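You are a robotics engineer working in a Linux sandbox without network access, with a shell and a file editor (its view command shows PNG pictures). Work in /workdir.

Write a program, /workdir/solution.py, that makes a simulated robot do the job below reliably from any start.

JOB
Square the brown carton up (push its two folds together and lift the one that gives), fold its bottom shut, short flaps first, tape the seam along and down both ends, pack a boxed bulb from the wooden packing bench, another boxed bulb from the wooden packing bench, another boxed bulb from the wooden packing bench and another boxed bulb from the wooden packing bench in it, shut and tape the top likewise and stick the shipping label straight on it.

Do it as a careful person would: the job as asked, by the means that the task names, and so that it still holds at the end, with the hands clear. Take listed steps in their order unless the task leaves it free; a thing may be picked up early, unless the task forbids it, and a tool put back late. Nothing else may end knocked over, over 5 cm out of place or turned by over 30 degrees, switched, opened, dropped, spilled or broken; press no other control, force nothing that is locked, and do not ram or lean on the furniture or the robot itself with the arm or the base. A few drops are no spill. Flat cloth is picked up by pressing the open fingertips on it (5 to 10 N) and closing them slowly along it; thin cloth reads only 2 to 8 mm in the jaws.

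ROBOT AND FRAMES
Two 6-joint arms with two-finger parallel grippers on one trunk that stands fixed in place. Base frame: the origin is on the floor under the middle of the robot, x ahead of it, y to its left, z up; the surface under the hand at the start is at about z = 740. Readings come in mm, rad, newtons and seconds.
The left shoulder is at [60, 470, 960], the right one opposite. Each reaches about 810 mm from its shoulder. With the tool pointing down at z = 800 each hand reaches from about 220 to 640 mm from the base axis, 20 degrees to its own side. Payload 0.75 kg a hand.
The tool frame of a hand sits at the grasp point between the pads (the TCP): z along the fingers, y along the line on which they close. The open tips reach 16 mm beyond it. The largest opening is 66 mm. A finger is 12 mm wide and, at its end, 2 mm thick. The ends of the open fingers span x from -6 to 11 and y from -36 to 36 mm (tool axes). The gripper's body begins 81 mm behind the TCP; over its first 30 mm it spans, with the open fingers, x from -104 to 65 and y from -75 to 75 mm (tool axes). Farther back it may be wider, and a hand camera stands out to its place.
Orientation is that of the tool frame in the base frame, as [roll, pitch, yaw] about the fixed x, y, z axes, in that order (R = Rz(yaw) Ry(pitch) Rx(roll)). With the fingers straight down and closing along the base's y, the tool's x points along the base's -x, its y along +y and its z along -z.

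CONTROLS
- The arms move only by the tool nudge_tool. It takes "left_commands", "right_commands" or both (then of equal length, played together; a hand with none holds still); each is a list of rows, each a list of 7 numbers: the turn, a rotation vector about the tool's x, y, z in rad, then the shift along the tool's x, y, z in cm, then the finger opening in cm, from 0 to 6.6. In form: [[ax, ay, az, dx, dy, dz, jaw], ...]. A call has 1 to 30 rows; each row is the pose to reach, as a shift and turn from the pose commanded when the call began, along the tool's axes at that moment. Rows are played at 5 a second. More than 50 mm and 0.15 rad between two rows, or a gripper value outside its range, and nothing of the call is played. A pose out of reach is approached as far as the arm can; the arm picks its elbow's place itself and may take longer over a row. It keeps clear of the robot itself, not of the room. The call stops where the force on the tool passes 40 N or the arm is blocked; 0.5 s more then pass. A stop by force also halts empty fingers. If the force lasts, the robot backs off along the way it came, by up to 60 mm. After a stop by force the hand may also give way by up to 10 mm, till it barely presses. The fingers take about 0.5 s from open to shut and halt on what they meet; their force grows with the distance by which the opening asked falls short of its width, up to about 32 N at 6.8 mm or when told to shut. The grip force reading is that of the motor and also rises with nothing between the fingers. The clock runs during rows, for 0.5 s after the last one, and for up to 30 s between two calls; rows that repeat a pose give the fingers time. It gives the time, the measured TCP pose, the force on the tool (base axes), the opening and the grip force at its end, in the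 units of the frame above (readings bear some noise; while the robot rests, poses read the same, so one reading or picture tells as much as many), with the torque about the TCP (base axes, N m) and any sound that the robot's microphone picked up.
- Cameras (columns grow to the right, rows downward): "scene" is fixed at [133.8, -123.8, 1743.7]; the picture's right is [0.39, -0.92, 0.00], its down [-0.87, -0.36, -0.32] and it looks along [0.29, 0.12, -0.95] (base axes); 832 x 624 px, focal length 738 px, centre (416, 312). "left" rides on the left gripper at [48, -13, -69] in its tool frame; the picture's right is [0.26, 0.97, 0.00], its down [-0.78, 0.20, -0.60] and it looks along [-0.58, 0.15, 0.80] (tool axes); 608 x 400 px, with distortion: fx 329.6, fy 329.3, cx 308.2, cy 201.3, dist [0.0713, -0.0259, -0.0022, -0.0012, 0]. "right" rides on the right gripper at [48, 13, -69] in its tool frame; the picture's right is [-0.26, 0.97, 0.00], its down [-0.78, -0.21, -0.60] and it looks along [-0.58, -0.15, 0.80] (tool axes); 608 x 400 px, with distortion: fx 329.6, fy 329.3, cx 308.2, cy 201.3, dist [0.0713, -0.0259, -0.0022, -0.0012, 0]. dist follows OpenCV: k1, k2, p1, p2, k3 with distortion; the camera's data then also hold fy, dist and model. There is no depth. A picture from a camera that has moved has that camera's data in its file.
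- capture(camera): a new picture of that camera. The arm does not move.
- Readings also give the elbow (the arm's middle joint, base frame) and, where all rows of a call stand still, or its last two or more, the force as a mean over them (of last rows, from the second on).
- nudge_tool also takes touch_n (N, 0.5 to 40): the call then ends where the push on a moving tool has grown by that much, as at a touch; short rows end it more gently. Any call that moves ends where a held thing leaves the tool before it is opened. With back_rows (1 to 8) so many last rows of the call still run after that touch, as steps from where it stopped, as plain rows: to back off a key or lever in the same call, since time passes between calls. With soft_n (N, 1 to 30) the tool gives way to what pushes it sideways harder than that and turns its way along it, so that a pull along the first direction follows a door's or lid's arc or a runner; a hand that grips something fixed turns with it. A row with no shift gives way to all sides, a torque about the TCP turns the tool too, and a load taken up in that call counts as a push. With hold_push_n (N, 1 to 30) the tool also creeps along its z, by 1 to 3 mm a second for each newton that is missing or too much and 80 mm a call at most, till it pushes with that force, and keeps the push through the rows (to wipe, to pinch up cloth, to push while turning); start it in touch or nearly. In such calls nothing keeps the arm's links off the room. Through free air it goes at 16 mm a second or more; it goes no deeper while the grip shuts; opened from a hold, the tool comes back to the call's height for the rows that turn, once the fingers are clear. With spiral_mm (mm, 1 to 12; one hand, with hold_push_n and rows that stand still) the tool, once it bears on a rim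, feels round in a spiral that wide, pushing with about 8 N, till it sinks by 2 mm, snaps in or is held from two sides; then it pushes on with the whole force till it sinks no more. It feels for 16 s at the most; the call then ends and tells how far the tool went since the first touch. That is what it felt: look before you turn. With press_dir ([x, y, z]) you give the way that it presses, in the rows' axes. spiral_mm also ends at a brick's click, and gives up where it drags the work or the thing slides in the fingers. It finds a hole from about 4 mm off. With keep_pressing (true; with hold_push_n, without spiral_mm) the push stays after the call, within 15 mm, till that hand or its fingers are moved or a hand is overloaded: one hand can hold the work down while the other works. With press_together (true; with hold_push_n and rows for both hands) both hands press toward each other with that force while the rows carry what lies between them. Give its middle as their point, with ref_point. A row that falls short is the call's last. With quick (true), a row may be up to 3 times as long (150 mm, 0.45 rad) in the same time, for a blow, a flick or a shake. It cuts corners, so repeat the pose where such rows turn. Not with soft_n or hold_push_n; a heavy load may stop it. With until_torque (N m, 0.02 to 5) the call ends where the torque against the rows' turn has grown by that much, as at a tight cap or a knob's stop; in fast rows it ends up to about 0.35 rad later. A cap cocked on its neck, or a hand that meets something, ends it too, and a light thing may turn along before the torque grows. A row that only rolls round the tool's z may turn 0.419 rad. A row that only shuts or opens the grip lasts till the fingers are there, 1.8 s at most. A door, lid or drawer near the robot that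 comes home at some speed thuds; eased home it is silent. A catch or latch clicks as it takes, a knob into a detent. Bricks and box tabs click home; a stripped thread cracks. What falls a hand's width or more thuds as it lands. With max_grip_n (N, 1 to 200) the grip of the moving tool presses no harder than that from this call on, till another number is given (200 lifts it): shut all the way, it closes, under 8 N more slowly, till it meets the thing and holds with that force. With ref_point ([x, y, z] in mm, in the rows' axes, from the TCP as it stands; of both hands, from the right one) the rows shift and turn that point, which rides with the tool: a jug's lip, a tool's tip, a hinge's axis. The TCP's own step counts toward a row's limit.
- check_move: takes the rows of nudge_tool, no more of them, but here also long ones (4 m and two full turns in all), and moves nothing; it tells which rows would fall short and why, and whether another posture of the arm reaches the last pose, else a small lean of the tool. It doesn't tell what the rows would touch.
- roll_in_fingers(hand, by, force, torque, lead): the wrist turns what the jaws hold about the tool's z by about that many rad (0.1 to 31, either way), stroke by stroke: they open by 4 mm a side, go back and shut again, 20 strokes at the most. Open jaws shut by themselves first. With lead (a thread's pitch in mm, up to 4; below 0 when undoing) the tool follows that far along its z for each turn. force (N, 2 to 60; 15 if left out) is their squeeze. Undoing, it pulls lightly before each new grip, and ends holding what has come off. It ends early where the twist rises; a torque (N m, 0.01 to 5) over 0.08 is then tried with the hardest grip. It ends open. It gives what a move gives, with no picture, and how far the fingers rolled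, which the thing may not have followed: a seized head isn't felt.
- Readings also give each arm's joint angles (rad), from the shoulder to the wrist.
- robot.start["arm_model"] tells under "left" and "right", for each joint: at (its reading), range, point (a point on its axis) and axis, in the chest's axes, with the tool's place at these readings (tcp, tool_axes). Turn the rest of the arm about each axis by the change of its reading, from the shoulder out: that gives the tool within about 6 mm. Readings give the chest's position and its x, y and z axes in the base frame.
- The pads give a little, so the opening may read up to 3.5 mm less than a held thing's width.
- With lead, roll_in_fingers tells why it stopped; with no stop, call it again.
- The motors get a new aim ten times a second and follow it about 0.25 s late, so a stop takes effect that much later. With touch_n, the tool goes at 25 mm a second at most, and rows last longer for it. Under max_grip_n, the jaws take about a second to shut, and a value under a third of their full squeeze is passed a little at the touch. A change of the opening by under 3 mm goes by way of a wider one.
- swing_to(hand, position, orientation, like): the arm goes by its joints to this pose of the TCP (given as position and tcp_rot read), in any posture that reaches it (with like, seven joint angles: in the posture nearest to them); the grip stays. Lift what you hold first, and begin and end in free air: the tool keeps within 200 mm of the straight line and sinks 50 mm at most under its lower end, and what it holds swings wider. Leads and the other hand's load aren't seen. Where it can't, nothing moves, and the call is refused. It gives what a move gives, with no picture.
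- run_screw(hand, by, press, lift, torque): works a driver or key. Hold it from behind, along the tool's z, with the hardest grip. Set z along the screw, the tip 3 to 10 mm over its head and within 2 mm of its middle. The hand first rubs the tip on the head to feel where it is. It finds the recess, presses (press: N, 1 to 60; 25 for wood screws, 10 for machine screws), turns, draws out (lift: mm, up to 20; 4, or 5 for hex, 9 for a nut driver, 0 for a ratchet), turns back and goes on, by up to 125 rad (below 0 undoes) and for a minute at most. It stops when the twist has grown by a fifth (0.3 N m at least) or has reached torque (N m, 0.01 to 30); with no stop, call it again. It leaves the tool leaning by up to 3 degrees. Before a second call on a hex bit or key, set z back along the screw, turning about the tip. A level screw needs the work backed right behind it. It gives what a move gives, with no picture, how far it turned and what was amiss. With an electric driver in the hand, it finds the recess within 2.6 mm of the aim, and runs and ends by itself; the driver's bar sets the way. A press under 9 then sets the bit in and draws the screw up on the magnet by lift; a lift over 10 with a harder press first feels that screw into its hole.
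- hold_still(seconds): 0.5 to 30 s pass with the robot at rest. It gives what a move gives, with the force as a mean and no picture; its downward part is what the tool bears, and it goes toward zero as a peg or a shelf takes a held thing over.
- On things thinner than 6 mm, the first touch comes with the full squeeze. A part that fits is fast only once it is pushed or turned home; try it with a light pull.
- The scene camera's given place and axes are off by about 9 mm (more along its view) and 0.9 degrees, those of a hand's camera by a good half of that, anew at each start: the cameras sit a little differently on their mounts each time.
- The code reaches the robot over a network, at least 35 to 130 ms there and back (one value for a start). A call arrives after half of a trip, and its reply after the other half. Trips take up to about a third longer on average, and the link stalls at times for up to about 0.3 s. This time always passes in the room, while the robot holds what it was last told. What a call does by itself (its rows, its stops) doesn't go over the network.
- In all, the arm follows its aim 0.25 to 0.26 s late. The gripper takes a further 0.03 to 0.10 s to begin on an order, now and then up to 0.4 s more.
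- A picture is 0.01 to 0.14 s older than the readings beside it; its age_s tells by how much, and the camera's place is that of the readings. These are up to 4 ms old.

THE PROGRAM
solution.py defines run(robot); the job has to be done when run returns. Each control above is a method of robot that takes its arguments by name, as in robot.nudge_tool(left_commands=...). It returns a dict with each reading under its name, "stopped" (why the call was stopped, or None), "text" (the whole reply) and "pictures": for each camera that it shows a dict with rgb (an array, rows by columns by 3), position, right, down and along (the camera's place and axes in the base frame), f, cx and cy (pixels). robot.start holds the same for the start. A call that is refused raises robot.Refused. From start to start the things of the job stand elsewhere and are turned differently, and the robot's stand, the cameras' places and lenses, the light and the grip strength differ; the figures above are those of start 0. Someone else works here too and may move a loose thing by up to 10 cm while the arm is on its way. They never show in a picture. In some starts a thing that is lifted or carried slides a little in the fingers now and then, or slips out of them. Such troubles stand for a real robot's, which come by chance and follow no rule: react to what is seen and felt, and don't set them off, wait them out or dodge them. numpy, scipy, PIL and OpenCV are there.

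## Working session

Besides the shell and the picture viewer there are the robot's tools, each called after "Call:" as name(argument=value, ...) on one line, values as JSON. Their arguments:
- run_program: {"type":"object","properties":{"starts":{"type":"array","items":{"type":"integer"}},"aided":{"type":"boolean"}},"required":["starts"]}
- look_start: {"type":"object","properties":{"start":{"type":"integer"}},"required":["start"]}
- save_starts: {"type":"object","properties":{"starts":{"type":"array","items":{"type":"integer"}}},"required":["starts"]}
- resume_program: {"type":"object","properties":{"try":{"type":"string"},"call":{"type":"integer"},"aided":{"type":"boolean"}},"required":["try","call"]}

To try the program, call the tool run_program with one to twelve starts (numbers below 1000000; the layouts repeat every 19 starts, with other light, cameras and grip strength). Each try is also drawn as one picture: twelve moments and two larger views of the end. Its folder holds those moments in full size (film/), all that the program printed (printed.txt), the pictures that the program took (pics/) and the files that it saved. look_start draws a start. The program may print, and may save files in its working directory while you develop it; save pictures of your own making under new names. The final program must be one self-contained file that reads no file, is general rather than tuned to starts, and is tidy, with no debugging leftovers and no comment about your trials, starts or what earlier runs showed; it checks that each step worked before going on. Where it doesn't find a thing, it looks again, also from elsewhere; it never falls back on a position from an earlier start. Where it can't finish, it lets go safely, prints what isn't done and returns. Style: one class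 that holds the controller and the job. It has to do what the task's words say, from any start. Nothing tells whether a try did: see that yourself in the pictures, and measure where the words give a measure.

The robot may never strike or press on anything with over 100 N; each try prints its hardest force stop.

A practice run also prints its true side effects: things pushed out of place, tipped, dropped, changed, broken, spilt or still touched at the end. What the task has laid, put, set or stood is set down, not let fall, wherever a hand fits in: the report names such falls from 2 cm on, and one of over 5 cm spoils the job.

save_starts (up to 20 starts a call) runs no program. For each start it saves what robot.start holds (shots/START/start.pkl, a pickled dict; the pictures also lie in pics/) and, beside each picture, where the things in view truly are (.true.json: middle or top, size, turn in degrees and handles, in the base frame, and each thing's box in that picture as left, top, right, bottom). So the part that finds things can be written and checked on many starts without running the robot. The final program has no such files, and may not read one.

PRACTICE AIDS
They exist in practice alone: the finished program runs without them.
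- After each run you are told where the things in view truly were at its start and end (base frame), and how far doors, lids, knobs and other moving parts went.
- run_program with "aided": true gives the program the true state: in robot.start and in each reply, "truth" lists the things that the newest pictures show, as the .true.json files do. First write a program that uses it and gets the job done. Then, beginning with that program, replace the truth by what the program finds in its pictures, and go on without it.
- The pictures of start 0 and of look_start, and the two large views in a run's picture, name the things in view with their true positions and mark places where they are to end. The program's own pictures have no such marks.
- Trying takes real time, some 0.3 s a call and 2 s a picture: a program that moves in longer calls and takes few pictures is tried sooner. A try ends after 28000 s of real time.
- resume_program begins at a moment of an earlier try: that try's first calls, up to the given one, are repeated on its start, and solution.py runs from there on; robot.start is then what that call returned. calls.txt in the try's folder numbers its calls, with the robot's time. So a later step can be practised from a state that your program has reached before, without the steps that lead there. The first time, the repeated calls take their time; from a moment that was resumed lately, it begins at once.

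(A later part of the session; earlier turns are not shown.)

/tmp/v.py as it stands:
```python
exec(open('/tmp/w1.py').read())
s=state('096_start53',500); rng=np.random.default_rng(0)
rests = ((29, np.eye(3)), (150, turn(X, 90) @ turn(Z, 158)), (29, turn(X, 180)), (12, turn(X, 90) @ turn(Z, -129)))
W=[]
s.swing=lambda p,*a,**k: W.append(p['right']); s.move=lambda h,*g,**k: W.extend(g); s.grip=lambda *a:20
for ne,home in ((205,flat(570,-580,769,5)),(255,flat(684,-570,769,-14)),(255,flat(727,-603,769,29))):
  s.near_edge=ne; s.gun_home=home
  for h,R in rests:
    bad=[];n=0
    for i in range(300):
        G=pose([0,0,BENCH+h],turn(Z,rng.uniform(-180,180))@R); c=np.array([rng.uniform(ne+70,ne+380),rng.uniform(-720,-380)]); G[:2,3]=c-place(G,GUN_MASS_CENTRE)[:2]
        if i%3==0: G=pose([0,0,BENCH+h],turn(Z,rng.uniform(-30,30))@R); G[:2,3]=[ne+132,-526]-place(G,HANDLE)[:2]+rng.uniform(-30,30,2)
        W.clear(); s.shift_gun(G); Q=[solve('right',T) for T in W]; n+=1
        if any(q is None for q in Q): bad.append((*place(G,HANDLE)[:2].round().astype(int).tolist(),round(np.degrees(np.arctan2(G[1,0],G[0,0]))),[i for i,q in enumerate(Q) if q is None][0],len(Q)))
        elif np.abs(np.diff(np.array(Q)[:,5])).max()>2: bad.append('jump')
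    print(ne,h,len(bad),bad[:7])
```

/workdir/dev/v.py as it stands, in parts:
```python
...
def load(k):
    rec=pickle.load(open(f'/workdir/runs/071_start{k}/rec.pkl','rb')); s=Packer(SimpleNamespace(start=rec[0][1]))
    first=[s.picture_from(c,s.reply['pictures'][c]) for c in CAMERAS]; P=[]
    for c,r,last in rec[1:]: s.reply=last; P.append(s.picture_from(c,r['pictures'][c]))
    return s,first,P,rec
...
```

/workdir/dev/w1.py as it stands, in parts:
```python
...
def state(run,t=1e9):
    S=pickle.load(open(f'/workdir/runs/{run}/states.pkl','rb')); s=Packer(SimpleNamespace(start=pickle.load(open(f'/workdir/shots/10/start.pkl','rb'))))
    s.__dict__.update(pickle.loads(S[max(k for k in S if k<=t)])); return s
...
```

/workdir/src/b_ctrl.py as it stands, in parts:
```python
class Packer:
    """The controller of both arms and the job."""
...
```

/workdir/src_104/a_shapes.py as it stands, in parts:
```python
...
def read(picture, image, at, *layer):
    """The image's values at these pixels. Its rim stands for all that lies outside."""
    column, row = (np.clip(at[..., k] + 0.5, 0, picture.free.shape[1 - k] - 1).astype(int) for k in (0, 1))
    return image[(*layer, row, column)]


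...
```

Call:
run_program(starts=[110,112,212,213,215,217,219,222], aided=false)

```text
start 110: the program ran to its end; ended at 309 s after 163 calls; force stops 0; side effects: none; picture: runs/106_start110/film.png
truly, at the start (base frame, mm): brown carton middle [390.0, -140.0, 742.0], turned -90.0 degrees; boxed bulb middle [435.0, 164.0, 764.0], turned 5.0 degrees; brown carton inside top [340.0, -140.0, 823.0], turned -90.0 degrees; boxed bulb middle [450.0, 67.0, 764.0], turned -64.0 degrees; boxed bulb middle [309.0, 165.0, 764.0], turned -4.0 degrees; boxed bulb middle [303.0, 70.0, 764.0], turned 3.0 degrees; shipping label middle [575.0, 115.0, 815.0], turned -90.0 degrees; brown carton left bottom flap middle [298.0, -100.0, 748.0], turned to 0.0 degrees (shut 90.0, open 0.0); brown carton front bottom flap middle [294.0, -140.0, 742.0], turned to 0.0 degrees (shut 90.0, open 0.0); brown carton left wall middle [390.0, -100.0, 748.0], turned to 2.0 degrees (shut 90.0, open 0.0); brown carton left top flap middle [482.0, -100.0, 748.0], turned to 0.0 degrees (shut 90.0, open 0.0); brown carton back bottom flap middle [294.0, -300.0, 751.0], turned to 0.0 degrees (shut 90.0, open 0.0); brown carton front top flap middle [486.0, -140.0, 742.0], turned to 0.0 degrees (shut 90.0, open 0.0); brown carton back wall middle [390.0, -300.0, 751.0], turned to 178.0 degrees (shut 90.0, open 0.0); brown carton back top flap middle [486.0, -300.0, 751.0], turned to 0.0 degrees (shut 90.0, open 0.0); label feeder middle [601.0, 115.0, 777.0], turned -90.0 degrees
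truly, at the end (base frame, mm): brown carton middle [360.0, -32.0, 742.0], turned -92.0 degrees; boxed bulb middle [280.0, 342.0, 764.0], turned 90.0 degrees; boxed bulb middle [353.0, 340.0, 764.0], turned -91.0 degrees; boxed bulb middle [426.0, 343.0, 764.0], turned 89.0 degrees; boxed bulb middle [499.0, 337.0, 764.0], turned -92.0 degrees; shipping label middle [575.0, 115.0, 815.0], turned -90.0 degrees; brown carton right wall middle [355.0, -163.0, 823.0], turned to 82.9 degrees (shut 90.0, open 0.0); brown carton right bottom flap middle [262.0, -160.0, 823.0], turned to -0.0 degrees (shut 90.0, open 0.0); brown carton left bottom flap middle [271.0, 83.0, 823.0], turned to 0.0 degrees (shut 90.0, open 0.0); brown carton left wall middle [364.0, 80.0, 823.0], turned to 82.9 degrees (shut 90.0, open 0.0); brown carton right top flap middle [447.0, -167.0, 823.0], turned to -0.0 degrees (shut 90.0, open 0.0); brown carton back wall middle [359.0, -51.0, 904.0], turned to 97.1 degrees (shut 90.0, open 0.0); brown carton left top flap middle [456.0, 77.0, 823.0], turned to 0.0 degrees (shut 90.0, open 0.0); brown carton back bottom flap middle [263.0, -48.0, 904.0], turned to 0.0 degrees (shut 90.0, open 0.0); brown carton back top flap middle [455.0, -55.0, 904.0], turned to 0.0 degrees (shut 90.0, open 0.0); red tape gun middle [424.0, -548.0, 769.0], turned 5.0 degrees
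truly, parts that move: brown carton left bottom flap turns from 90 (shut) to 0 (open) degrees: 0 at the start, 0 to 0 on the way, 0 at the end; brown carton front bottom flap turns from 90 (shut) to 0 (open) degrees: 0 at the start, 0 to 0.2 on the way, 0.2 at the end; brown carton left wall turns from 90 (shut) to 0 (open) degrees: 2 at the start, 2 to 133 on the way, 82.9 at the end; brown carton left top flap turns from 90 (shut) to 0 (open) degrees: 0 at the start, 0 to 0 on the way, 0 at the end; brown carton back bottom flap turns from 90 (shut) to 0 (open) degrees: 0 at the start, 0 to 0 on the way, 0 at the end; brown carton front top flap turns from 90 (shut) to 0 (open) degrees: 0 at the start, 0 to 0.1 on the way, 0.1 at the end; brown carton back wall turns from 90 (shut) to 0 (open) degrees: 178 at the start, 47 to 178 on the way, 97.1 at the end; brown carton back top flap turns from 90 (shut) to 0 (open) degrees: 0 at the start, 0 to 0 on the way, 0 at the end

start 112: the program ran to its end; ended at 342 s after 182 calls; force stops 0; side effects: none; picture: runs/106_start112/film.png
truly, at the start (base frame, mm): brown carton middle [402.0, -194.0, 742.0], turned -99.0 degrees; boxed bulb middle [477.0, 20.0, 764.0], turned -82.0 degrees; brown carton inside top [353.0, -186.0, 823.0], turned -99.0 degrees; boxed bulb middle [469.0, 205.0, 764.0], turned -20.0 degrees; boxed bulb middle [339.0, 158.0, 764.0], turned -6.0 degrees; boxed bulb middle [337.0, 81.0, 764.0], turned -7.0 degrees; shipping label middle [607.0, 145.0, 815.0], turned -65.0 degrees; brown carton left bottom flap middle [317.0, -140.0, 748.0], turned to 0.0 degrees (shut 90.0, open 0.0); brown carton front bottom flap middle [307.0, -179.0, 742.0], turned to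 0.0 degrees (shut 90.0, open 0.0); brown carton left wall middle [409.0, -155.0, 748.0], turned to 2.0 degrees (shut 90.0, open 0.0); brown carton left top flap middle [500.0, -169.0, 748.0], turned to 0.0 degrees (shut 90.0, open 0.0); brown carton back bottom flap middle [282.0, -337.0, 751.0], turned to 0.0 degrees (shut 90.0, open 0.0); brown carton front top flap middle [498.0, -209.0, 742.0], turned to 0.0 degrees (shut 90.0, open 0.0); brown carton back wall middle [377.0, -352.0, 751.0], turned to 178.0 degrees (shut 90.0, open 0.0); brown carton right bottom flap middle [280.0, -377.0, 745.0], turned to -0.0 degrees (shut 90.0, open 0.0); brown carton right wall middle [371.0, -392.0, 745.0], turned to 2.0 degrees (shut 90.0, open 0.0)
truly, at the end (base frame, mm): brown carton middle [384.0, -21.0, 742.0], turned -91.0 degrees; boxed bulb middle [289.0, 341.0, 764.0], turned 90.0 degrees; boxed bulb middle [362.0, 341.0, 764.0], turned 91.0 degrees; boxed bulb middle [436.0, 341.0, 764.0], turned 91.0 degrees; boxed bulb middle [508.0, 341.0, 764.0], turned -90.0 degrees; shipping label middle [607.0, 145.0, 815.0], turned -65.0 degrees; brown carton right wall middle [382.0, -151.0, 823.0], turned to 83.7 degrees (shut 90.0, open 0.0); brown carton left bottom flap middle [293.0, 94.0, 823.0], turned to 0.0 degrees (shut 90.0, open 0.0); brown carton right bottom flap middle [289.0, -150.0, 823.0], turned to 0.0 degrees (shut 90.0, open 0.0); brown carton left wall middle [386.0, 93.0, 823.0], turned to 83.7 degrees (shut 90.0, open 0.0); brown carton right top flap middle [474.0, -153.0, 823.0], turned to 0.0 degrees (shut 90.0, open 0.0); brown carton left top flap middle [478.0, 91.0, 823.0], turned to 0.0 degrees (shut 90.0, open 0.0); brown carton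 back wall middle [384.0, -38.0, 904.0], turned to 96.3 degrees (shut 90.0, open 0.0); brown carton back bottom flap middle [287.0, -36.0, 904.0], turned to 0.0 degrees (shut 90.0, open 0.0); brown carton back top flap middle [480.0, -39.0, 904.0], turned to 0.0 degrees (shut 90.0, open 0.0); label feeder middle [631.0, 156.0, 777.0], turned -65.0 degrees
truly, parts that move: brown carton left bottom flap turns from 90 (shut) to 0 (open) degrees: 0 at the start, 0 to 0 on the way, 0 at the end; brown carton front bottom flap turns from 90 (shut) to 0 (open) degrees: 0 at the start, 0 to 0.2 on the way, 0.1 at the end; brown carton left wall turns from 90 (shut) to 0 (open) degrees: 2 at the start, 2 to 132.6 on the way, 83.7 at the end; brown carton left top flap turns from 90 (shut) to 0 (open) degrees: 0 at the start, 0 to 0 on the way, 0 at the end; brown carton back bottom flap turns from 90 (shut) to 0 (open) degrees: 0 at the start, 0 to 0 on the way, 0 at the end; brown carton front top flap turns from 90 (shut) to 0 (open) degrees: 0 at the start, 0 to 0.1 on the way, 0.1 at the end; brown carton back wall turns from 90 (shut) to 0 (open) degrees: 178 at the start, 47.4 to 178 on the way, 96.3 at the end; brown carton right bottom flap turns from 90 (shut) to 0 (open) degrees: -0 at the start, -0 to -0 on the way, 0 at the end
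Trying to move the bulbs out of the way: the bulb is not in the fingers

start 212: the program ran to its end; ended at 303 s after 161 calls; force stops 0; side effects: none; picture: runs/106_start212/film.png
truly, at the start (base frame, mm): brown carton middle [435.0, -98.0, 742.0], turned -97.0 degrees; boxed bulb middle [343.0, 114.0, 764.0], turned -3.0 degrees; brown carton inside top [386.0, -91.0, 823.0], turned -97.0 degrees; boxed bulb middle [484.0, 110.0, 764.0], turned -158.0 degrees; boxed bulb middle [476.0, 201.0, 764.0], turned 13.0 degrees; boxed bulb middle [337.0, 201.0, 764.0], turned 1.0 degrees; shipping label middle [662.0, 191.0, 815.0], turned -77.0 degrees; brown carton left bottom flap middle [349.0, -46.0, 748.0], turned to 0.0 degrees (shut 90.0, open 0.0); brown carton front bottom flap middle [340.0, -86.0, 742.0], turned to 0.0 degrees (shut 90.0, open 0.0); brown carton back bottom flap middle [320.0, -244.0, 751.0], turned to 0.0 degrees (shut 90.0, open 0.0); brown carton left wall middle [441.0, -58.0, 748.0], turned to 2.0 degrees (shut 90.0, open 0.0); label feeder middle [688.0, 196.0, 777.0], turned -77.0 degrees; brown carton right bottom flap middle [318.0, -284.0, 745.0], turned to -0.0 degrees (shut 90.0, open 0.0); brown carton back wall middle [415.0, -256.0, 751.0], turned to 178.0 degrees (shut 90.0, open 0.0); brown carton right wall middle [410.0, -296.0, 745.0], turned to 2.0 degrees (shut 90.0, open 0.0); brown carton left top flap middle [532.0, -70.0, 748.0], turned to 0.0 degrees (shut 90.0, open 0.0)
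truly, at the end (base frame, mm): brown carton middle [399.0, -19.0, 742.0], turned -92.0 degrees; boxed bulb middle [288.0, 382.0, 764.0], turned 91.0 degrees; boxed bulb middle [362.0, 384.0, 764.0], turned 91.0 degrees; boxed bulb middle [433.0, 385.0, 764.0], turned 91.0 degrees; boxed bulb middle [508.0, 386.0, 764.0], turned -89.0 degrees; shipping label middle [662.0, 191.0, 815.0], turned -77.0 degrees; brown carton left bottom flap middle [311.0, 100.0, 824.0], turned to 0.0 degrees (shut 90.0, open 0.0); brown carton right wall middle [395.0, -147.0, 823.0], turned to 85.3 degrees (shut 90.0, open 0.0); brown carton left wall middle [403.0, 96.0, 824.0], turned to 85.3 degrees (shut 90.0, open 0.0); brown carton right bottom flap middle [302.0, -144.0, 823.0], turned to 0.0 degrees (shut 90.0, open 0.0); brown carton right top flap middle [487.0, -150.0, 823.0], turned to 0.0 degrees (shut 90.0, open 0.0); brown carton left top flap middle [495.0, 93.0, 824.0], turned to 0.0 degrees (shut 90.0, open 0.0); brown carton back wall middle [399.0, -32.0, 905.0], turned to 94.7 degrees (shut 90.0, open 0.0); brown carton back bottom flap middle [302.0, -29.0, 905.0], turned to 0.0 degrees (shut 90.0, open 0.0); brown carton back top flap middle [495.0, -35.0, 905.0], turned to 0.0 degrees (shut 90.0, open 0.0); red tape gun middle [569.0, -522.0, 769.0], turned -10.0 degrees
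truly, parts that move: brown carton left bottom flap turns from 90 (shut) to 0 (open) degrees: 0 at the start, 0 to 0 on the way, 0 at the end; brown carton front bottom flap turns from 90 (shut) to 0 (open) degrees: 0 at the start, 0 to 0.1 on the way, 0.1 at the end; brown carton back bottom flap turns from 90 (shut) to 0 (open) degrees: 0 at the start, 0 to 0 on the way, 0 at the end; brown carton left wall turns from 90 (shut) to 0 (open) degrees: 2 at the start, 2 to 132.7 on the way, 85.3 at the end; brown carton right bottom flap turns from 90 (shut) to 0 (open) degrees: -0 at the start, -0 to -0 on the way, 0 at the end; brown carton back wall turns from 90 (shut) to 0 (open) degrees: 178 at the start, 47.3 to 178 on the way, 94.7 at the end; brown carton right wall turns from 90 (shut) to 0 (open) degrees: 2 at the start, 2 to 132.7 on the way, 85.3 at the end; brown carton left top flap turns from 90 (shut) to 0 (open) degrees: 0 at the start, 0 to 0 on the way, 0 at the end

start 213: the program ran to its end; ended at 305 s after 161 calls; force stops 0; side effects: none; picture: runs/106_start213/film.png
truly, at the start (base frame, mm): brown carton middle [390.0, -140.0, 742.0], turned -90.0 degrees; boxed bulb middle [464.0, 43.0, 764.0], turned -77.0 degrees; brown carton inside top [340.0, -140.0, 823.0], turned -90.0 degrees; boxed bulb middle [435.0, 164.0, 764.0], turned 5.0 degrees; boxed bulb middle [303.0, 70.0, 764.0], turned 3.0 degrees; boxed bulb middle [309.0, 165.0, 764.0], turned -4.0 degrees; shipping label middle [575.0, 115.0, 815.0], turned -90.0 degrees; brown carton left bottom flap middle [298.0, -100.0, 748.0], turned to 0.0 degrees (shut 90.0, open 0.0); brown carton front bottom flap middle [294.0, -140.0, 742.0], turned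 to 0.0 degrees (shut 90.0, open 0.0); brown carton left wall middle [390.0, -100.0, 748.0], turned to 2.0 degrees (shut 90.0, open 0.0); label feeder middle [601.0, 115.0, 777.0], turned -90.0 degrees; brown carton left top flap middle [482.0, -100.0, 748.0], turned to 0.0 degrees (shut 90.0, open 0.0); brown carton back bottom flap middle [294.0, -300.0, 751.0], turned to 0.0 degrees (shut 90.0, open 0.0); brown carton front top flap middle [486.0, -140.0, 742.0], turned to 0.0 degrees (shut 90.0, open 0.0); brown carton back wall middle [390.0, -300.0, 751.0], turned to 178.0 degrees (shut 90.0, open 0.0); brown carton right bottom flap middle [298.0, -340.0, 745.0], turned to -0.0 degrees (shut 90.0, open 0.0)
truly, at the end (base frame, mm): brown carton middle [361.0, -31.0, 742.0], turned -91.0 degrees; boxed bulb middle [282.0, 339.0, 764.0], turned 90.0 degrees; boxed bulb middle [356.0, 341.0, 764.0], turned 90.0 degrees; boxed bulb middle [427.0, 339.0, 764.0], turned 90.0 degrees; boxed bulb middle [499.0, 332.0, 764.0], turned -91.0 degrees; shipping label middle [575.0, 115.0, 815.0], turned -90.0 degrees; brown carton right wall middle [359.0, -163.0, 823.0], turned to 82.7 degrees (shut 90.0, open 0.0); brown carton right bottom flap middle [267.0, -162.0, 823.0], turned to -0.0 degrees (shut 90.0, open 0.0); brown carton left wall middle [362.0, 81.0, 823.0], turned to 82.7 degrees (shut 90.0, open 0.0); brown carton left bottom flap middle [270.0, 82.0, 823.0], turned to 0.0 degrees (shut 90.0, open 0.0); brown carton right top flap middle [452.0, -164.0, 823.0], turned to 0.0 degrees (shut 90.0, open 0.0); brown carton left top flap middle [455.0, 80.0, 823.0], turned to 0.0 degrees (shut 90.0, open 0.0); brown carton back wall middle [361.0, -51.0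, 904.0], turned to 97.3 degrees (shut 90.0, open 0.0); brown carton back bottom flap middle [264.0, -50.0, 904.0], turned to 0.0 degrees (shut 90.0, open 0.0); brown carton back top flap middle [457.0, -52.0, 904.0], turned to 0.0 degrees (shut 90.0, open 0.0); red tape gun middle [424.0, -548.0, 769.0], turned 5.0 degrees
truly, parts that move: brown carton left bottom flap turns from 90 (shut) to 0 (open) degrees: 0 at the start, 0 to 0 on the way, 0 at the end; brown carton front bottom flap turns from 90 (shut) to 0 (open) degrees: 0 at the start, 0 to 0.1 on the way, 0.1 at the end; brown carton left wall turns from 90 (shut) to 0 (open) degrees: 2 at the start, 2 to 132 on the way, 82.7 at the end; brown carton left top flap turns from 90 (shut) to 0 (open) degrees: 0 at the start, 0 to 0 on the way, 0 at the end; brown carton back bottom flap turns from 90 (shut) to 0 (open) degrees: 0 at the start, 0 to 0 on the way, 0 at the end; brown carton front top flap turns from 90 (shut) to 0 (open) degrees: 0 at the start, 0 to 0.1 on the way, 0.1 at the end; brown carton back wall turns from 90 (shut) to 0 (open) degrees: 178 at the start, 48 to 178 on the way, 97.3 at the end; brown carton right bottom flap turns from 90 (shut) to 0 (open) degrees: -0 at the start, -0 to -0 on the way, -0 at the end

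start 215: the program ran to its end; ended at 956 s after 501 calls; force stops 0; side effects: none; picture: runs/106_start215/film.png
truly, at the start (base frame, mm): brown carton middle [376.0, -199.0, 742.0], turned -84.0 degrees; boxed bulb middle [496.0, 120.0, 764.0], turned -8.0 degrees; brown carton inside top [327.0, -204.0, 823.0], turned -84.0 degrees; boxed bulb middle [355.0, 16.0, 764.0], turned -24.0 degrees; boxed bulb middle [365.0, 162.0, 764.0], turned -30.0 degrees; boxed bulb middle [493.0, 8.0, 764.0], turned 116.0 degrees; shipping label middle [635.0, 73.0, 815.0], turned -95.0 degrees; brown carton left wall middle [372.0, -159.0, 748.0], turned to 2.0 degrees (shut 90.0, open 0.0); brown carton left bottom flap middle [280.0, -169.0, 748.0], turned to 0.0 degrees (shut 90.0, open 0.0); brown carton left top flap middle [463.0, -149.0, 748.0], turned to 0.0 degrees (shut 90.0, open 0.0); brown carton front bottom flap middle [280.0, -209.0, 742.0], turned to 0.0 degrees (shut 90.0, open 0.0); brown carton front top flap middle [472.0, -189.0, 742.0], turned to 0.0 degrees (shut 90.0, open 0.0); brown carton back wall middle [393.0, -358.0, 751.0], turned to 178.0 degrees (shut 90.0, open 0.0); brown carton back bottom flap middle [297.0, -368.0, 751.0], turned to 0.0 degrees (shut 90.0, open 0.0); brown carton back top flap middle [489.0, -348.0, 751.0], turned to 0.0 degrees (shut 90.0, open 0.0); carton leaflet middle [694.0, -246.0, 873.0], turned -91.0 degrees
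truly, at the end (base frame, mm): brown carton middle [401.0, -38.0, 742.0], turned -91.0 degrees; boxed bulb middle [292.0, 291.0, 764.0], turned 91.0 degrees; brown carton inside top [351.0, -37.0, 823.0], turned -91.0 degrees; boxed bulb middle [365.0, 292.0, 764.0], turned 91.0 degrees; boxed bulb middle [437.0, 293.0, 764.0], turned 91.0 degrees; boxed bulb middle [512.0, 292.0, 764.0], turned 91.0 degrees; shipping label middle [635.0, 73.0, 815.0], turned -95.0 degrees; brown carton left bottom flap middle [311.0, 77.0, 823.0], turned to 0.0 degrees (shut 90.0, open 0.0); brown carton right wall middle [397.0, -169.0, 823.0], turned to 83.2 degrees (shut 90.0, open 0.0); brown carton left wall middle [403.0, 74.0, 823.0], turned to 83.2 degrees (shut 90.0, open 0.0); brown carton right bottom flap middle [305.0, -167.0, 823.0], turned to -0.0 degrees (shut 90.0, open 0.0); brown carton right top flap middle [490.0, -171.0, 823.0], turned to 0.0 degrees (shut 90.0, open 0.0); brown carton left top flap middle [496.0, 72.0, 823.0], turned to 0.0 degrees (shut 90.0, open 0.0); brown carton back wall middle [400.0, -57.0, 904.0], turned to 96.8 degrees (shut 90.0, open 0.0); brown carton back bottom flap middle [304.0, -54.0, 904.0], turned to 0.0 degrees (shut 90.0, open 0.0); brown carton back top flap middle [497.0, -59.0, 904.0], turned to 0.0 degrees (shut 90.0, open 0.0)
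truly, parts that move: brown carton left wall turns from 90 (shut) to 0 (open) degrees: 2 at the start, 2 to 132 on the way, 83.2 at the end; brown carton left bottom flap turns from 90 (shut) to 0 (open) degrees: 0 at the start, 0 to 0 on the way, 0 at the end; brown carton left top flap turns from 90 (shut) to 0 (open) degrees: 0 at the start, 0 to 0 on the way, 0 at the end; brown carton front bottom flap turns from 90 (shut) to 0 (open) degrees: 0 at the start, 0 to 0.2 on the way, 0.2 at the end; brown carton front top flap turns from 90 (shut) to 0 (open) degrees: 0 at the start, 0 to 0.2 on the way, 0.2 at the end; brown carton back wall turns from 90 (shut) to 0 (open) degrees: 178 at the start, 48 to 178 on the way, 96.8 at the end; brown carton back bottom flap turns from 90 (shut) to 0 (open) degrees: 0 at the start, 0 to 0 on the way, 0 at the end; brown carton back top flap turns from 90 (shut) to 0 (open) degrees: 0 at the start, 0 to 0 on the way, 0 at the end
Trying to find the things: the pictures do not agree
Trying to find the things: the pictures do not agree
Trying to find the things: the pictures do not agree
Trying to find the things: the pictures do not agree
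Trying to find the things: the pictures do not agree

start 217: the program ran to its end; ended at 291 s after 161 calls; force stops 0; side effects: none; picture: runs/106_start217/film.png
truly, at the start (base frame, mm): brown carton middle [385.0, -109.0, 742.0], turned -82.0 degrees; boxed bulb middle [342.0, 121.0, 764.0], turned -4.0 degrees; brown carton inside top [336.0, -116.0, 823.0], turned -82.0 degrees; boxed bulb middle [462.0, 106.0, 764.0], turned 159.0 degrees; boxed bulb middle [369.0, 192.0, 764.0], turned 1.0 degrees; boxed bulb middle [562.0, 208.0, 764.0], turned 19.0 degrees; shipping label middle [678.0, 167.0, 815.0], turned -89.0 degrees; brown carton left bottom flap middle [288.0, -82.0, 748.0], turned to 0.0 degrees (shut 90.0, open 0.0); brown carton front bottom flap middle [290.0, -122.0, 742.0], turned to 0.0 degrees (shut 90.0, open 0.0); brown carton left wall middle [379.0, -69.0, 748.0], turned to 2.0 degrees (shut 90.0, open 0.0); brown carton back bottom flap middle [312.0, -281.0, 751.0], turned to 0.0 degrees (shut 90.0, open 0.0); brown carton back wall middle [407.0, -268.0, 751.0], turned to 178.0 degrees (shut 90.0, open 0.0); brown carton left top flap middle [471.0, -57.0, 748.0], turned to 0.0 degrees (shut 90.0, open 0.0); brown carton front top flap middle [480.0, -96.0, 742.0], turned to 0.0 degrees (shut 90.0, open 0.0); brown carton right bottom flap middle [321.0, -320.0, 745.0], turned to -0.0 degrees (shut 90.0, open 0.0); brown carton right wall middle [413.0, -307.0, 745.0], turned to 2.0 degrees (shut 90.0, open 0.0)
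truly, at the end (base frame, mm): brown carton middle [401.0, -18.0, 742.0], turned -91.0 degrees; boxed bulb middle [293.0, 384.0, 764.0], turned 91.0 degrees; brown carton inside top [351.0, -17.0, 823.0], turned -91.0 degrees; boxed bulb middle [366.0, 385.0, 764.0], turned 92.0 degrees; boxed bulb middle [439.0, 387.0, 764.0], turned 92.0 degrees; boxed bulb middle [512.0, 392.0, 764.0], turned -88.0 degrees; shipping label middle [678.0, 167.0, 815.0], turned -89.0 degrees; brown carton right wall middle [397.0, -149.0, 823.0], turned to 83.4 degrees (shut 90.0, open 0.0); brown carton left bottom flap middle [311.0, 97.0, 823.0], turned to 0.0 degrees (shut 90.0, open 0.0); brown carton left wall middle [403.0, 94.0, 823.0], turned to 83.4 degrees (shut 90.0, open 0.0); brown carton right bottom flap middle [305.0, -147.0, 823.0], turned to 0.0 degrees (shut 90.0, open 0.0); brown carton right top flap middle [490.0, -152.0, 823.0], turned to 0.1 degrees (shut 90.0, open 0.0); brown carton left top flap middle [496.0, 92.0, 823.0], turned to 0.0 degrees (shut 90.0, open 0.0); brown carton back wall middle [400.0, -37.0, 904.0], turned to 96.6 degrees (shut 90.0, open 0.0); brown carton back bottom flap middle [304.0, -34.0, 904.0], turned to 0.0 degrees (shut 90.0, open 0.0); brown carton back top flap middle [496.0, -39.0, 904.0], turned to 0.0 degrees (shut 90.0, open 0.0)
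truly, parts that move: brown carton left bottom flap turns from 90 (shut) to 0 (open) degrees: 0 at the start, 0 to 0 on the way, 0 at the end; brown carton front bottom flap turns from 90 (shut) to 0 (open) degrees: 0 at the start, 0 to 0.1 on the way, 0.1 at the end; brown carton left wall turns from 90 (shut) to 0 (open) degrees: 2 at the start, 2 to 132.4 on the way, 83.4 at the end; brown carton back bottom flap turns from 90 (shut) to 0 (open) degrees: 0 at the start, 0 to 0 on the way, 0 at the end; brown carton back wall turns from 90 (shut) to 0 (open) degrees: 178 at the start, 47.6 to 178 on the way, 96.6 at the end; brown carton left top flap turns from 90 (shut) to 0 (open) degrees: 0 at the start, 0 to 0 on the way, 0 at the end; brown carton front top flap turns from 90 (shut) to 0 (open) degrees: 0 at the start, 0 to 0.1 on the way, 0.1 at the end; brown carton right bottom flap turns from 90 (shut) to 0 (open) degrees: -0 at the start, -0 to -0 on the way, 0 at the end

start 219: the program ran to its end; ended at 284 s after 145 calls; force stops 0; side effects: none; picture: runs/106_start219/film.png
truly, at the start (base frame, mm): brown carton middle [390.0, -40.0, 742.0], turned -90.0 degrees; boxed bulb middle [467.0, 173.0, 764.0], turned 148.0 degrees; brown carton inside top [340.0, -40.0, 823.0], turned -90.0 degrees; boxed bulb middle [309.0, 265.0, 764.0], turned -4.0 degrees; boxed bulb middle [435.0, 264.0, 764.0], turned 5.0 degrees; boxed bulb middle [303.0, 170.0, 764.0], turned 3.0 degrees; shipping label middle [575.0, 215.0, 815.0], turned -90.0 degrees; brown carton left wall middle [390.0, 0.0, 748.0], turned to 2.0 degrees (shut 90.0, open 0.0); brown carton left bottom flap middle [298.0, 0.0, 748.0], turned to 0.0 degrees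 (shut 90.0, open 0.0); brown carton front bottom flap middle [294.0, -40.0, 742.0], turned to 0.0 degrees (shut 90.0, open 0.0); brown carton left top flap middle [482.0, 0.0, 748.0], turned to 0.0 degrees (shut 90.0, open 0.0); brown carton front top flap middle [486.0, -40.0, 742.0], turned to 0.0 degrees (shut 90.0, open 0.0); label feeder middle [601.0, 215.0, 777.0], turned -90.0 degrees; brown carton back wall middle [390.0, -200.0, 751.0], turned to 178.0 degrees (shut 90.0, open 0.0); brown carton back bottom flap middle [294.0, -200.0, 751.0], turned to 0.0 degrees (shut 90.0, open 0.0); brown carton back top flap middle [486.0, -200.0, 751.0], turned to 0.0 degrees (shut 90.0, open 0.0)
truly, at the end (base frame, mm): brown carton middle [384.0, -30.0, 742.0], turned -98.0 degrees; boxed bulb middle [274.0, 382.0, 764.0], turned 91.0 degrees; brown carton inside top [334.0, -24.0, 823.0], turned -98.0 degrees; boxed bulb middle [347.0, 376.0, 764.0], turned -89.0 degrees; boxed bulb middle [422.0, 380.0, 764.0], turned -89.0 degrees; boxed bulb middle [495.0, 384.0, 764.0], turned 91.0 degrees; shipping label middle [575.0, 215.0, 815.0], turned -90.0 degrees; brown carton right wall middle [366.0, -162.0, 823.0], turned to 82.0 degrees (shut 90.0, open 0.0); brown carton left bottom flap middle [307.0, 91.0, 823.0], turned to 1.1 degrees (shut 90.0, open 0.0); brown carton right bottom flap middle [274.0, -149.0, 822.0], turned to -0.0 degrees (shut 90.0, open 0.0); brown carton left wall middle [398.0, 80.0, 823.0], turned to 82.0 degrees (shut 90.0, open 0.0); brown carton right top flap middle [458.0, -174.0, 822.0], turned to -0.0 degrees (shut 90.0, open 0.0); brown carton back wall middle [381.0, -52.0, 904.0], turned to 98.0 degrees (shut 90.0, open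 0.0); red tape gun middle [424.0, -448.0, 769.0], turned 5.0 degrees; brown carton back bottom flap middle [285.0, -39.0, 904.0], turned to -0.1 degrees (shut 90.0, open 0.0); brown carton back top flap middle [476.0, -65.0, 904.0], turned to 0.0 degrees (shut 90.0, open 0.0)
truly, parts that move: brown carton left wall turns from 90 (shut) to 0 (open) degrees: 2 at the start, 2 to 132.4 on the way, 82 at the end; brown carton left bottom flap turns from 90 (shut) to 0 (open) degrees: 0 at the start, 0 to 2.5 on the way, 1.1 at the end; brown carton front bottom flap turns from 90 (shut) to 0 (open) degrees: 0 at the start, 0 to 2.5 on the way, 1.1 at the end; brown carton left top flap turns from 90 (shut) to 0 (open) degrees: 0 at the start, 0 to 0 on the way, -0 at the end; brown carton front top flap turns from 90 (shut) to 0 (open) degrees: 0 at the start, 0 to 0 on the way, 0 at the end; brown carton back wall turns from 90 (shut) to 0 (open) degrees: 178 at the start, 47.6 to 178 on the way, 98 at the end; brown carton back bottom flap turns from 90 (shut) to 0 (open) degrees: 0 at the start, -0.1 to 0 on the way, -0.1 at the end; brown carton back top flap turns from 90 (shut) to 0 (open) degrees: 0 at the start, 0 to 0 on the way, 0 at the end

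start 222: the program ran to its end; ended at 315 s after 179 calls; force stops 0; side effects: none; picture: runs/106_start222/film.png
truly, at the start (base frame, mm): brown carton middle [390.0, -117.0, 742.0], turned -80.0 degrees; boxed bulb middle [496.0, 71.0, 764.0], turned 21.0 degrees; brown carton inside top [341.0, -126.0, 823.0], turned -80.0 degrees; boxed bulb middle [340.0, 120.0, 764.0], turned 18.0 degrees; boxed bulb middle [337.0, 257.0, 764.0], turned -4.0 degrees; boxed bulb middle [521.0, 216.0, 764.0], turned 13.0 degrees; shipping label middle [631.0, 168.0, 815.0], turned -97.0 degrees; brown carton left wall middle [383.0, -78.0, 748.0], turned to 2.0 degrees (shut 90.0, open 0.0); brown carton left bottom flap middle [292.0, -94.0, 748.0], turned to 0.0 degrees (shut 90.0, open 0.0); brown carton front bottom flap middle [295.0, -134.0, 742.0], turned to 0.0 degrees (shut 90.0, open 0.0); brown carton left top flap middle [474.0, -62.0, 748.0], turned to 0.0 degrees (shut 90.0, open 0.0); brown carton front top flap middle [485.0, -101.0, 742.0], turned to 0.0 degrees (shut 90.0, open 0.0); brown carton back wall middle [418.0, -275.0, 751.0], turned to 178.0 degrees (shut 90.0, open 0.0); brown carton back bottom flap middle [323.0, -292.0, 751.0], turned to 0.0 degrees (shut 90.0, open 0.0); brown carton back top flap middle [513.0, -258.0, 751.0], turned to 0.0 degrees (shut 90.0, open 0.0); label feeder middle [657.0, 165.0, 777.0], turned -97.0 degrees
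truly, at the end (base frame, mm): brown carton middle [389.0, -26.0, 742.0], turned -93.0 degrees; boxed bulb middle [288.0, 384.0, 764.0], turned 90.0 degrees; boxed bulb middle [362.0, 383.0, 764.0], turned 90.0 degrees; boxed bulb middle [436.0, 382.0, 764.0], turned 89.0 degrees; boxed bulb middle [508.0, 384.0, 764.0], turned 89.0 degrees; shipping label middle [631.0, 168.0, 815.0], turned -97.0 degrees; brown carton right wall middle [382.0, -156.0, 823.0], turned to 83.6 degrees (shut 90.0, open 0.0); brown carton left bottom flap middle [301.0, 91.0, 823.0], turned to 0.0 degrees (shut 90.0, open 0.0); brown carton left wall middle [394.0, 87.0, 823.0], turned to 83.6 degrees (shut 90.0, open 0.0); brown carton right bottom flap middle [290.0, -152.0, 823.0], turned to -0.0 degrees (shut 90.0, open 0.0); brown carton right top flap middle [475.0, -161.0, 823.0], turned to 0.1 degrees (shut 90.0, open 0.0); brown carton left top flap middle [486.0, 83.0, 823.0], turned to 0.0 degrees (shut 90.0, open 0.0); brown carton back wall middle [388.0, -44.0, 904.0], turned to 96.4 degrees (shut 90.0, open 0.0); brown carton back bottom flap middle [291.0, -39.0, 904.0], turned to 0.0 degrees (shut 90.0, open 0.0); brown carton back top flap middle [484.0, -48.0, 904.0], turned to 0.0 degrees (shut 90.0, open 0.0); red tape gun middle [555.0, -490.0, 769.0], turned -14.0 degrees
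truly, parts that move: brown carton left wall turns from 90 (shut) to 0 (open) degrees: 2 at the start, 2 to 132.9 on the way, 83.6 at the end; brown carton left bottom flap turns from 90 (shut) to 0 (open) degrees: 0 at the start, 0 to 0 on the way, 0 at the end; brown carton front bottom flap turns from 90 (shut) to 0 (open) degrees: 0 at the start, 0 to 0.2 on the way, 0.2 at the end; brown carton left top flap turns from 90 (shut) to 0 (open) degrees: 0 at the start, 0 to 0 on the way, 0 at the end; brown carton front top flap turns from 90 (shut) to 0 (open) degrees: 0 at the start, 0 to 0.2 on the way, 0.2 at the end; brown carton back wall turns from 90 (shut) to 0 (open) degrees: 178 at the start, 47.1 to 178 on the way, 96.4 at the end; brown carton back bottom flap turns from 90 (shut) to 0 (open) degrees: 0 at the start, 0 to 0 on the way, 0 at the end; brown carton back top flap turns from 90 (shut) to 0 (open) degrees: 0 at the start, 0 to 0 on the way, 0 at the end
Trying to move the bulbs out of the way: it is not where it was
```

```bash
cd /workdir; grep "fits\|bench" runs/106_start215/log.txt | cut -c1-170; grep -h "fits" runs/10[56]_*/log.txt | tr '\n' ' '; echo; for k in 110 112 212 213 215 217 219 222; do grep "square:1203\|square:1198" runs/106_start$k/log.txt | sed 's/j0.0//g; s/square://' | cut -d' ' -f2- | tr '\n' ' ' | sed 's/l \[[^]]*\]//g; s/r \[[^]]*\]//g'; grep -c square:1200 runs/106_start$k/log.txt; done; python3 dev/m.py 106_start215 3 0.62 0,0,832,624 4 23 49
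```

```text
  fits [54 100 79 97 97 95 96]
  fits [54 100 79 96 95 97 96]
  fits [54 100 80 97 94 97 96]
  fits [54 100 80 96 95 97 96]
  fits [53 99 80 97 95 96 97]
  fits [97 100 79 97 95 96 97]
  bench 250 340 blank (377 -279 6) label (629 71 -6) (359 161 150) (490 119 172) (349 15 155) (486 7 116) cpu 19
  fits [98 100 100 96 97 96 94]   fits [97 100 86 97 97 95 93]   fits [99 99 94 96 93 96 96]   fits [97 100 99 96 97 95 92]   fits [97 100 88 96 96 94 93]   fits [98 100 94 94 96 95 96]   fits [98 100 100 97 97 96 94]   fits [97 100 86 97 97 95 94]   fits [99 100 99 95 96 97 95]   fits [94 100 99 97 92 95 92]   fits [54 100 79 97 97 95 96]   fits [54 100 79 96 95 97 96]   fits [54 100 80 97 94 97 96]   fits [54 100 80 96 95 97 96]   fits [53 99 80 97 95 96 97]   fits [97 100 79 97 95 96 97]   fits [96 89 86 95 95 96 94]   fits [98 99 100 98 96 93 94]   fits [96 97 86 88 90 89 87] 
1198  e[1 1 1] F[-1 2 2]  |  e[-4 -1 -2] F[-3 -2 6]  1203  e[1 -2 0] F[3 1 1]  |  e[0 1 0] F[-2 -4 2]  6
1198  e[1 1 0] F[-2 1 2]  |  e[-4 -1 -2] F[0 0 2]  1203  e[3 1 1] F[4 3 0]  |  e[0 2 0] F[-2 -5 1]  6
1198  e[2 0 1] F[-3 3 4]  |  e[-1 0 -1] F[0 0 2]  1203  e[3 2 0] F[3 4 0]  |  e[1 -1 -1] F[-3 -7 2]  6
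1198  e[1 1 0] F[-1 1 2]  |  e[-2 -1 -1] F[-1 0 1]  1203  e[-2 -4 0] F[2 0 1]  |  e[0 0 -2] F[3 -4 -1]  6
1198  e[1 0 0] F[-2 1 2]  |  e[-2 1 -1] F[0 0 1]  1203  e[0 -1 -1] F[4 1 -2]  |  e[-1 1 -2] F[2 -3 -2]  6
1198  e[1 1 -1] F[-4 4 6]  |  e[-1 0 0] F[0 -1 2]  1203  e[-2 -1 -1] F[-3 5 0]  |  e[-1 0 -2] F[3 -3 -2]  6
1198  e[0 0 0] F[-3 3 3]  |  e[-5 -1 -2] F[-2 0 2]  1203  e[-4 -5 0] F[3 -1 -1]  |  e[-1 5 0] F[2 0 -2]  3
1198  e[2 2 1] F[-1 2 2]  |  e[-1 0 0] F[0 0 0]  1203  e[-3 -2 0] F[-3 5 1]  |  e[-2 0 -1] F[3 -3 -2]  6
(1545, 386)
```

View /tmp/m.png

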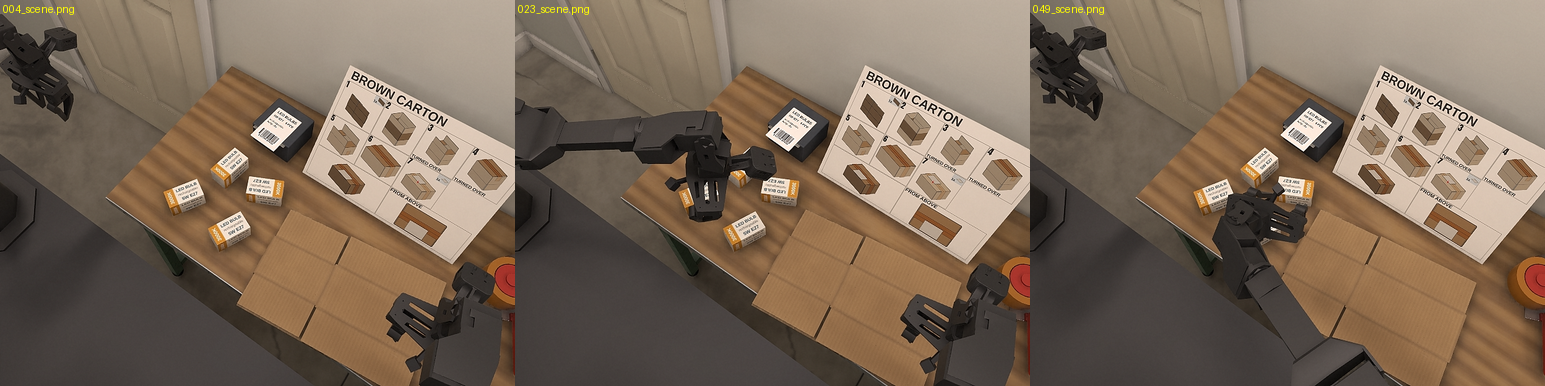

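```bash
cd /workdir; cat /tmp/w1.py | cut -c1-220; ls dev; grep -l "calibrate" dev/*.py /tmp/*.py; grep -n "def agreement" -A28 src/a_shapes.py; grep -n "def blank_shape" -A7 src/a_shapes.py; grep -h "fits" runs/09[6-9]_*/log.txt runs/10[0-3]_*/log.txt | awk '{gsub(/\[/,"",$2); if ($2<90) print}'; grep -l "do not agree" runs/*/log.txt | tail
```

```text
exec(open('/workdir/dev/v.py').read())
def state(run,t=1e9):
    S=pickle.load(open(f'/workdir/runs/{run}/states.pkl','rb')); s=Packer(SimpleNamespace(start=pickle.load(open(f'/workdir/shots/10/start.pkl','rb'))))
    s.__dict__.update(pickle.loads(S[max(k for k in S if k<=t)])); return s
def pic(s,run,n): return develop(filepic(s,glob.glob(f'/workdir/runs/{run}/pics/{n:03d}_*.png')[0]))
def nums(R,c): return [int(os.path.basename(f)[:3]) for f in sorted(glob.glob(f'/workdir/runs/{R}/pics/*{c}.png'))]
after.py
allk.sh
b.sh
cal.py
call.sh
e1.py
e10.py
e11.py
e2.py
e3.py
e4.py
e5.py
e6.py
e7.py
e8.py
e9.py
ends.py
ends2.py
fitarm.py
fitcam.py
fitkp.py
fitmodel.py
gs.py
kin.py
lat.py
lat2.py
layouts.py
lib.py
m.py
mock.py
mont.py
pn.py
sm.py
st.py
st2.py
st3.py
sub.py
v.py
vis.py
w1.py
dev/cal.py
/tmp/sol_h.py
/tmp/v2.py
/tmp/v5.py
206:def agreement(picture, outlines, moves):
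207-    """How well the picture shows the outlines after each of these moves, and of how many points."""
208-    quads, colours = (np.vstack(part) for part in zip(*outlines))
209-    _, points, across = in_view(picture, quads, quads, 12)
210-    colours = colours[unhidden(colours[:, :3], picture.pose[:3, 3], quads)]
211-    direction = np.round(np.arctan2(across[:, 1], across[:, 0]) / np.pi * DIRECTIONS) % DIRECTIONS
212-    layer = np.r_[direction, colours[:, 3]].astype(int)
213-    points = np.vstack([np.r_[points, colours[:, :3]].T, np.ones(len(layer))]).astype(np.float32)
214-    views = (inverse(picture.pose) @ moves)[:, :3].astype(np.float32)
215-    return np.concatenate([read(picture, picture.layers, pixels(picture, (some @ points).transpose(0, 2, 1)), layer).sum(1)
216-                           for some in np.array_split(views, len(views) // 500 + 1)]) / 100
217-
218-
219-def squares(rows, misses, weights):
220-    """These rows' part in the normal equations of a weighted least-squares fit."""
221-    return (rows.T * weights ** 2) @ np.c_[rows, misses]
222-
223-
224-def colour_share(picture, item):
225-    """What share of a thing's spots has the right colour in the picture."""
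226-    quads, colours = outline(item)
227-    colours = colours[unhidden(colours[:, :3], picture.pose[:3, 3], quads)]
228-    at = pixels(picture, place(inverse(picture.pose), colours[:, :3]))
229-    matches = read(picture, picture.layers, at, colours[:, 3].astype(int)) > 0
230-    return matches.sum() / max(read(picture, picture.free, at).sum(), 1)
231-
232-
233-def nearest_edges(picture, at, across, width):
234-    """For each pixel, how far across the likeliest edge lies, and how clear it is (0 to 1)."""
29:def blank_shape():
30-    half = (lines([0, 200.5, 5], [55, 200.5, 5]) + lines([57, 197, 7], [132, 197, 7])
31-            + lines([132.5, 195, 9], [132.5, 43, 11], [57, 43, 11.5])
32-            + lines([57, 37, 12.5], [136.5, 37, 12.5], [136.5, -197, 12], [57, -197, 12])
33-            + lines([55, -201.5, 10], [0, -201.5, 10]))
34-    return half + [quad * [-1, 1, 1] for quad in half], spots(BROWN, (-125, -60, 60, 125), range(-185, 186, 74), 10)
35-
36-
fits 60 100 80 97 91 98 96]
fits 58 100 80 97 91 98 97]
runs/091_start30/log.txt
runs/099_start68/log.txt
runs/106_start215/log.txt
```

```bash
cd /workdir; cat dev/v.py | cut -c1-200 | head -24; cat > /tmp/c1.py <<'E'
import sys
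exec(open('/tmp/w1.py').read())
R=sys.argv[1]; n0=int(sys.argv[2]) if len(sys.argv)>2 else 0
s=Packer(SimpleNamespace(start=pickle.load(open(f'/workdir/shots/10/start.pkl','rb'))))
S=state(R); s.on_tool=S.on_tool
files=sorted(glob.glob(f'/workdir/runs/{R}/pics/*.png'),key=lambda f:int(os.path.basename(f).split('_')[0]))[3+n0*20:3+n0*20+20]
print([os.path.basename(f)[:5] for f in files])
E
python3 /tmp/c1.py 106_start215
```

```text
import sys,pickle,glob,json,time,os
S='/workdir/src/'
exec(compile(''.join(open(f).read() for f in [S+'a_head.py']+sorted(glob.glob(S+'a_[i-z]*.py'))+[S+'b_ctrl.py']+sorted(glob.glob(S+'c_*.py'))+[S+'d_job.py',S+'f_tape.py']+sorted(glob.glob(S+'g_*.py'))
np.set_printoptions(precision=1,suppress=True,linewidth=200)
L={}; exec(open('/workdir/dev/layouts.py').read().replace("__name__=='__main__'","0"),L)
def truth(k):
    o,b=L['things'](k%19); lw=o.get('left wall',o.get('back wall')); yaw=np.degrees(np.arctan2(-lw['axis'][1],-lw['axis'][0])); t=o['shipping label']
    return flat(*lw['centre'][:2],740,yaw)@pose([0,-120 if 'left wall' in o else 80,0]),[flat(*t['centre'],t['yaw']) for t in b],flat(*t['centre'],t['yaw']+90)
def xyy(T): return np.r_[T[:2,3],yaw_of(T)]
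def draw(p,things,scale=1,crop=None):
    im=cv2.resize(p.rgb[...,::-1],None,fx=scale,fy=scale,interpolation=cv2.INTER_CUBIC if scale>1 else cv2.INTER_AREA); Q=np.vstack([outline(t)[0] for t in things])
    _,P,ac=in_view(p,Q,Q,6); uv=pixels(p,place(inverse(p.pose),P)); miss,cl=nearest_edges(p,uv,ac,2); fr=read(p,p.free,uv)
    for u,m,c,f in zip(uv,miss,cl,fr):
        if f: cv2.circle(im,tuple(int(v) for v in ((u+.5)*scale-.5)*16),int(12*max(scale,1)**.5),(0,255,0) if c>.1 and abs(m)<1.6 else (255,0,255),-1,cv2.LINE_AA,4)
    return im if crop is None else im[int(crop[1]*scale):int(crop[3]*scale),int(crop[0]*scale):int(crop[2]*scale)]
def mont(ims,cols):
    h=max(i.shape[0] for i in ims); w=max(i.shape[1] for i in ims); W=np.zeros((h*((len(ims)+cols-1)//cols),w*cols,3),'u1')
    for j,i in enumerate(ims): W[(j//cols)*h:(j//cols)*h+i.shape[0],(j%cols)*w:(j%cols)*w+i.shape[1]]=i
    cv2.imwrite('/tmp/m.png',W)
def load(k):
    rec=pickle.load(open(f'/workdir/runs/071_start{k}/rec.pkl','rb')); s=Packer(SimpleNamespace(start=rec[0][1]))
    first=[s.picture_from(c,s.reply['pictures'][c]) for c in CAMERAS]; P=[]
    for c,r,last in rec[1:]: s.reply=last; P.append(s.picture_from(c,r['pictures'][c]))
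    return s,first,P,rec
['004_s', '007_l', '011_l', '015_l', '019_l', '022_l', '023_s', '027_l', '030_l', '035_l', '040_r', '044_r', '048_r', '049_s', '053_r', '056_r', '057_s', '061_r', '064_r', '069_r']
```

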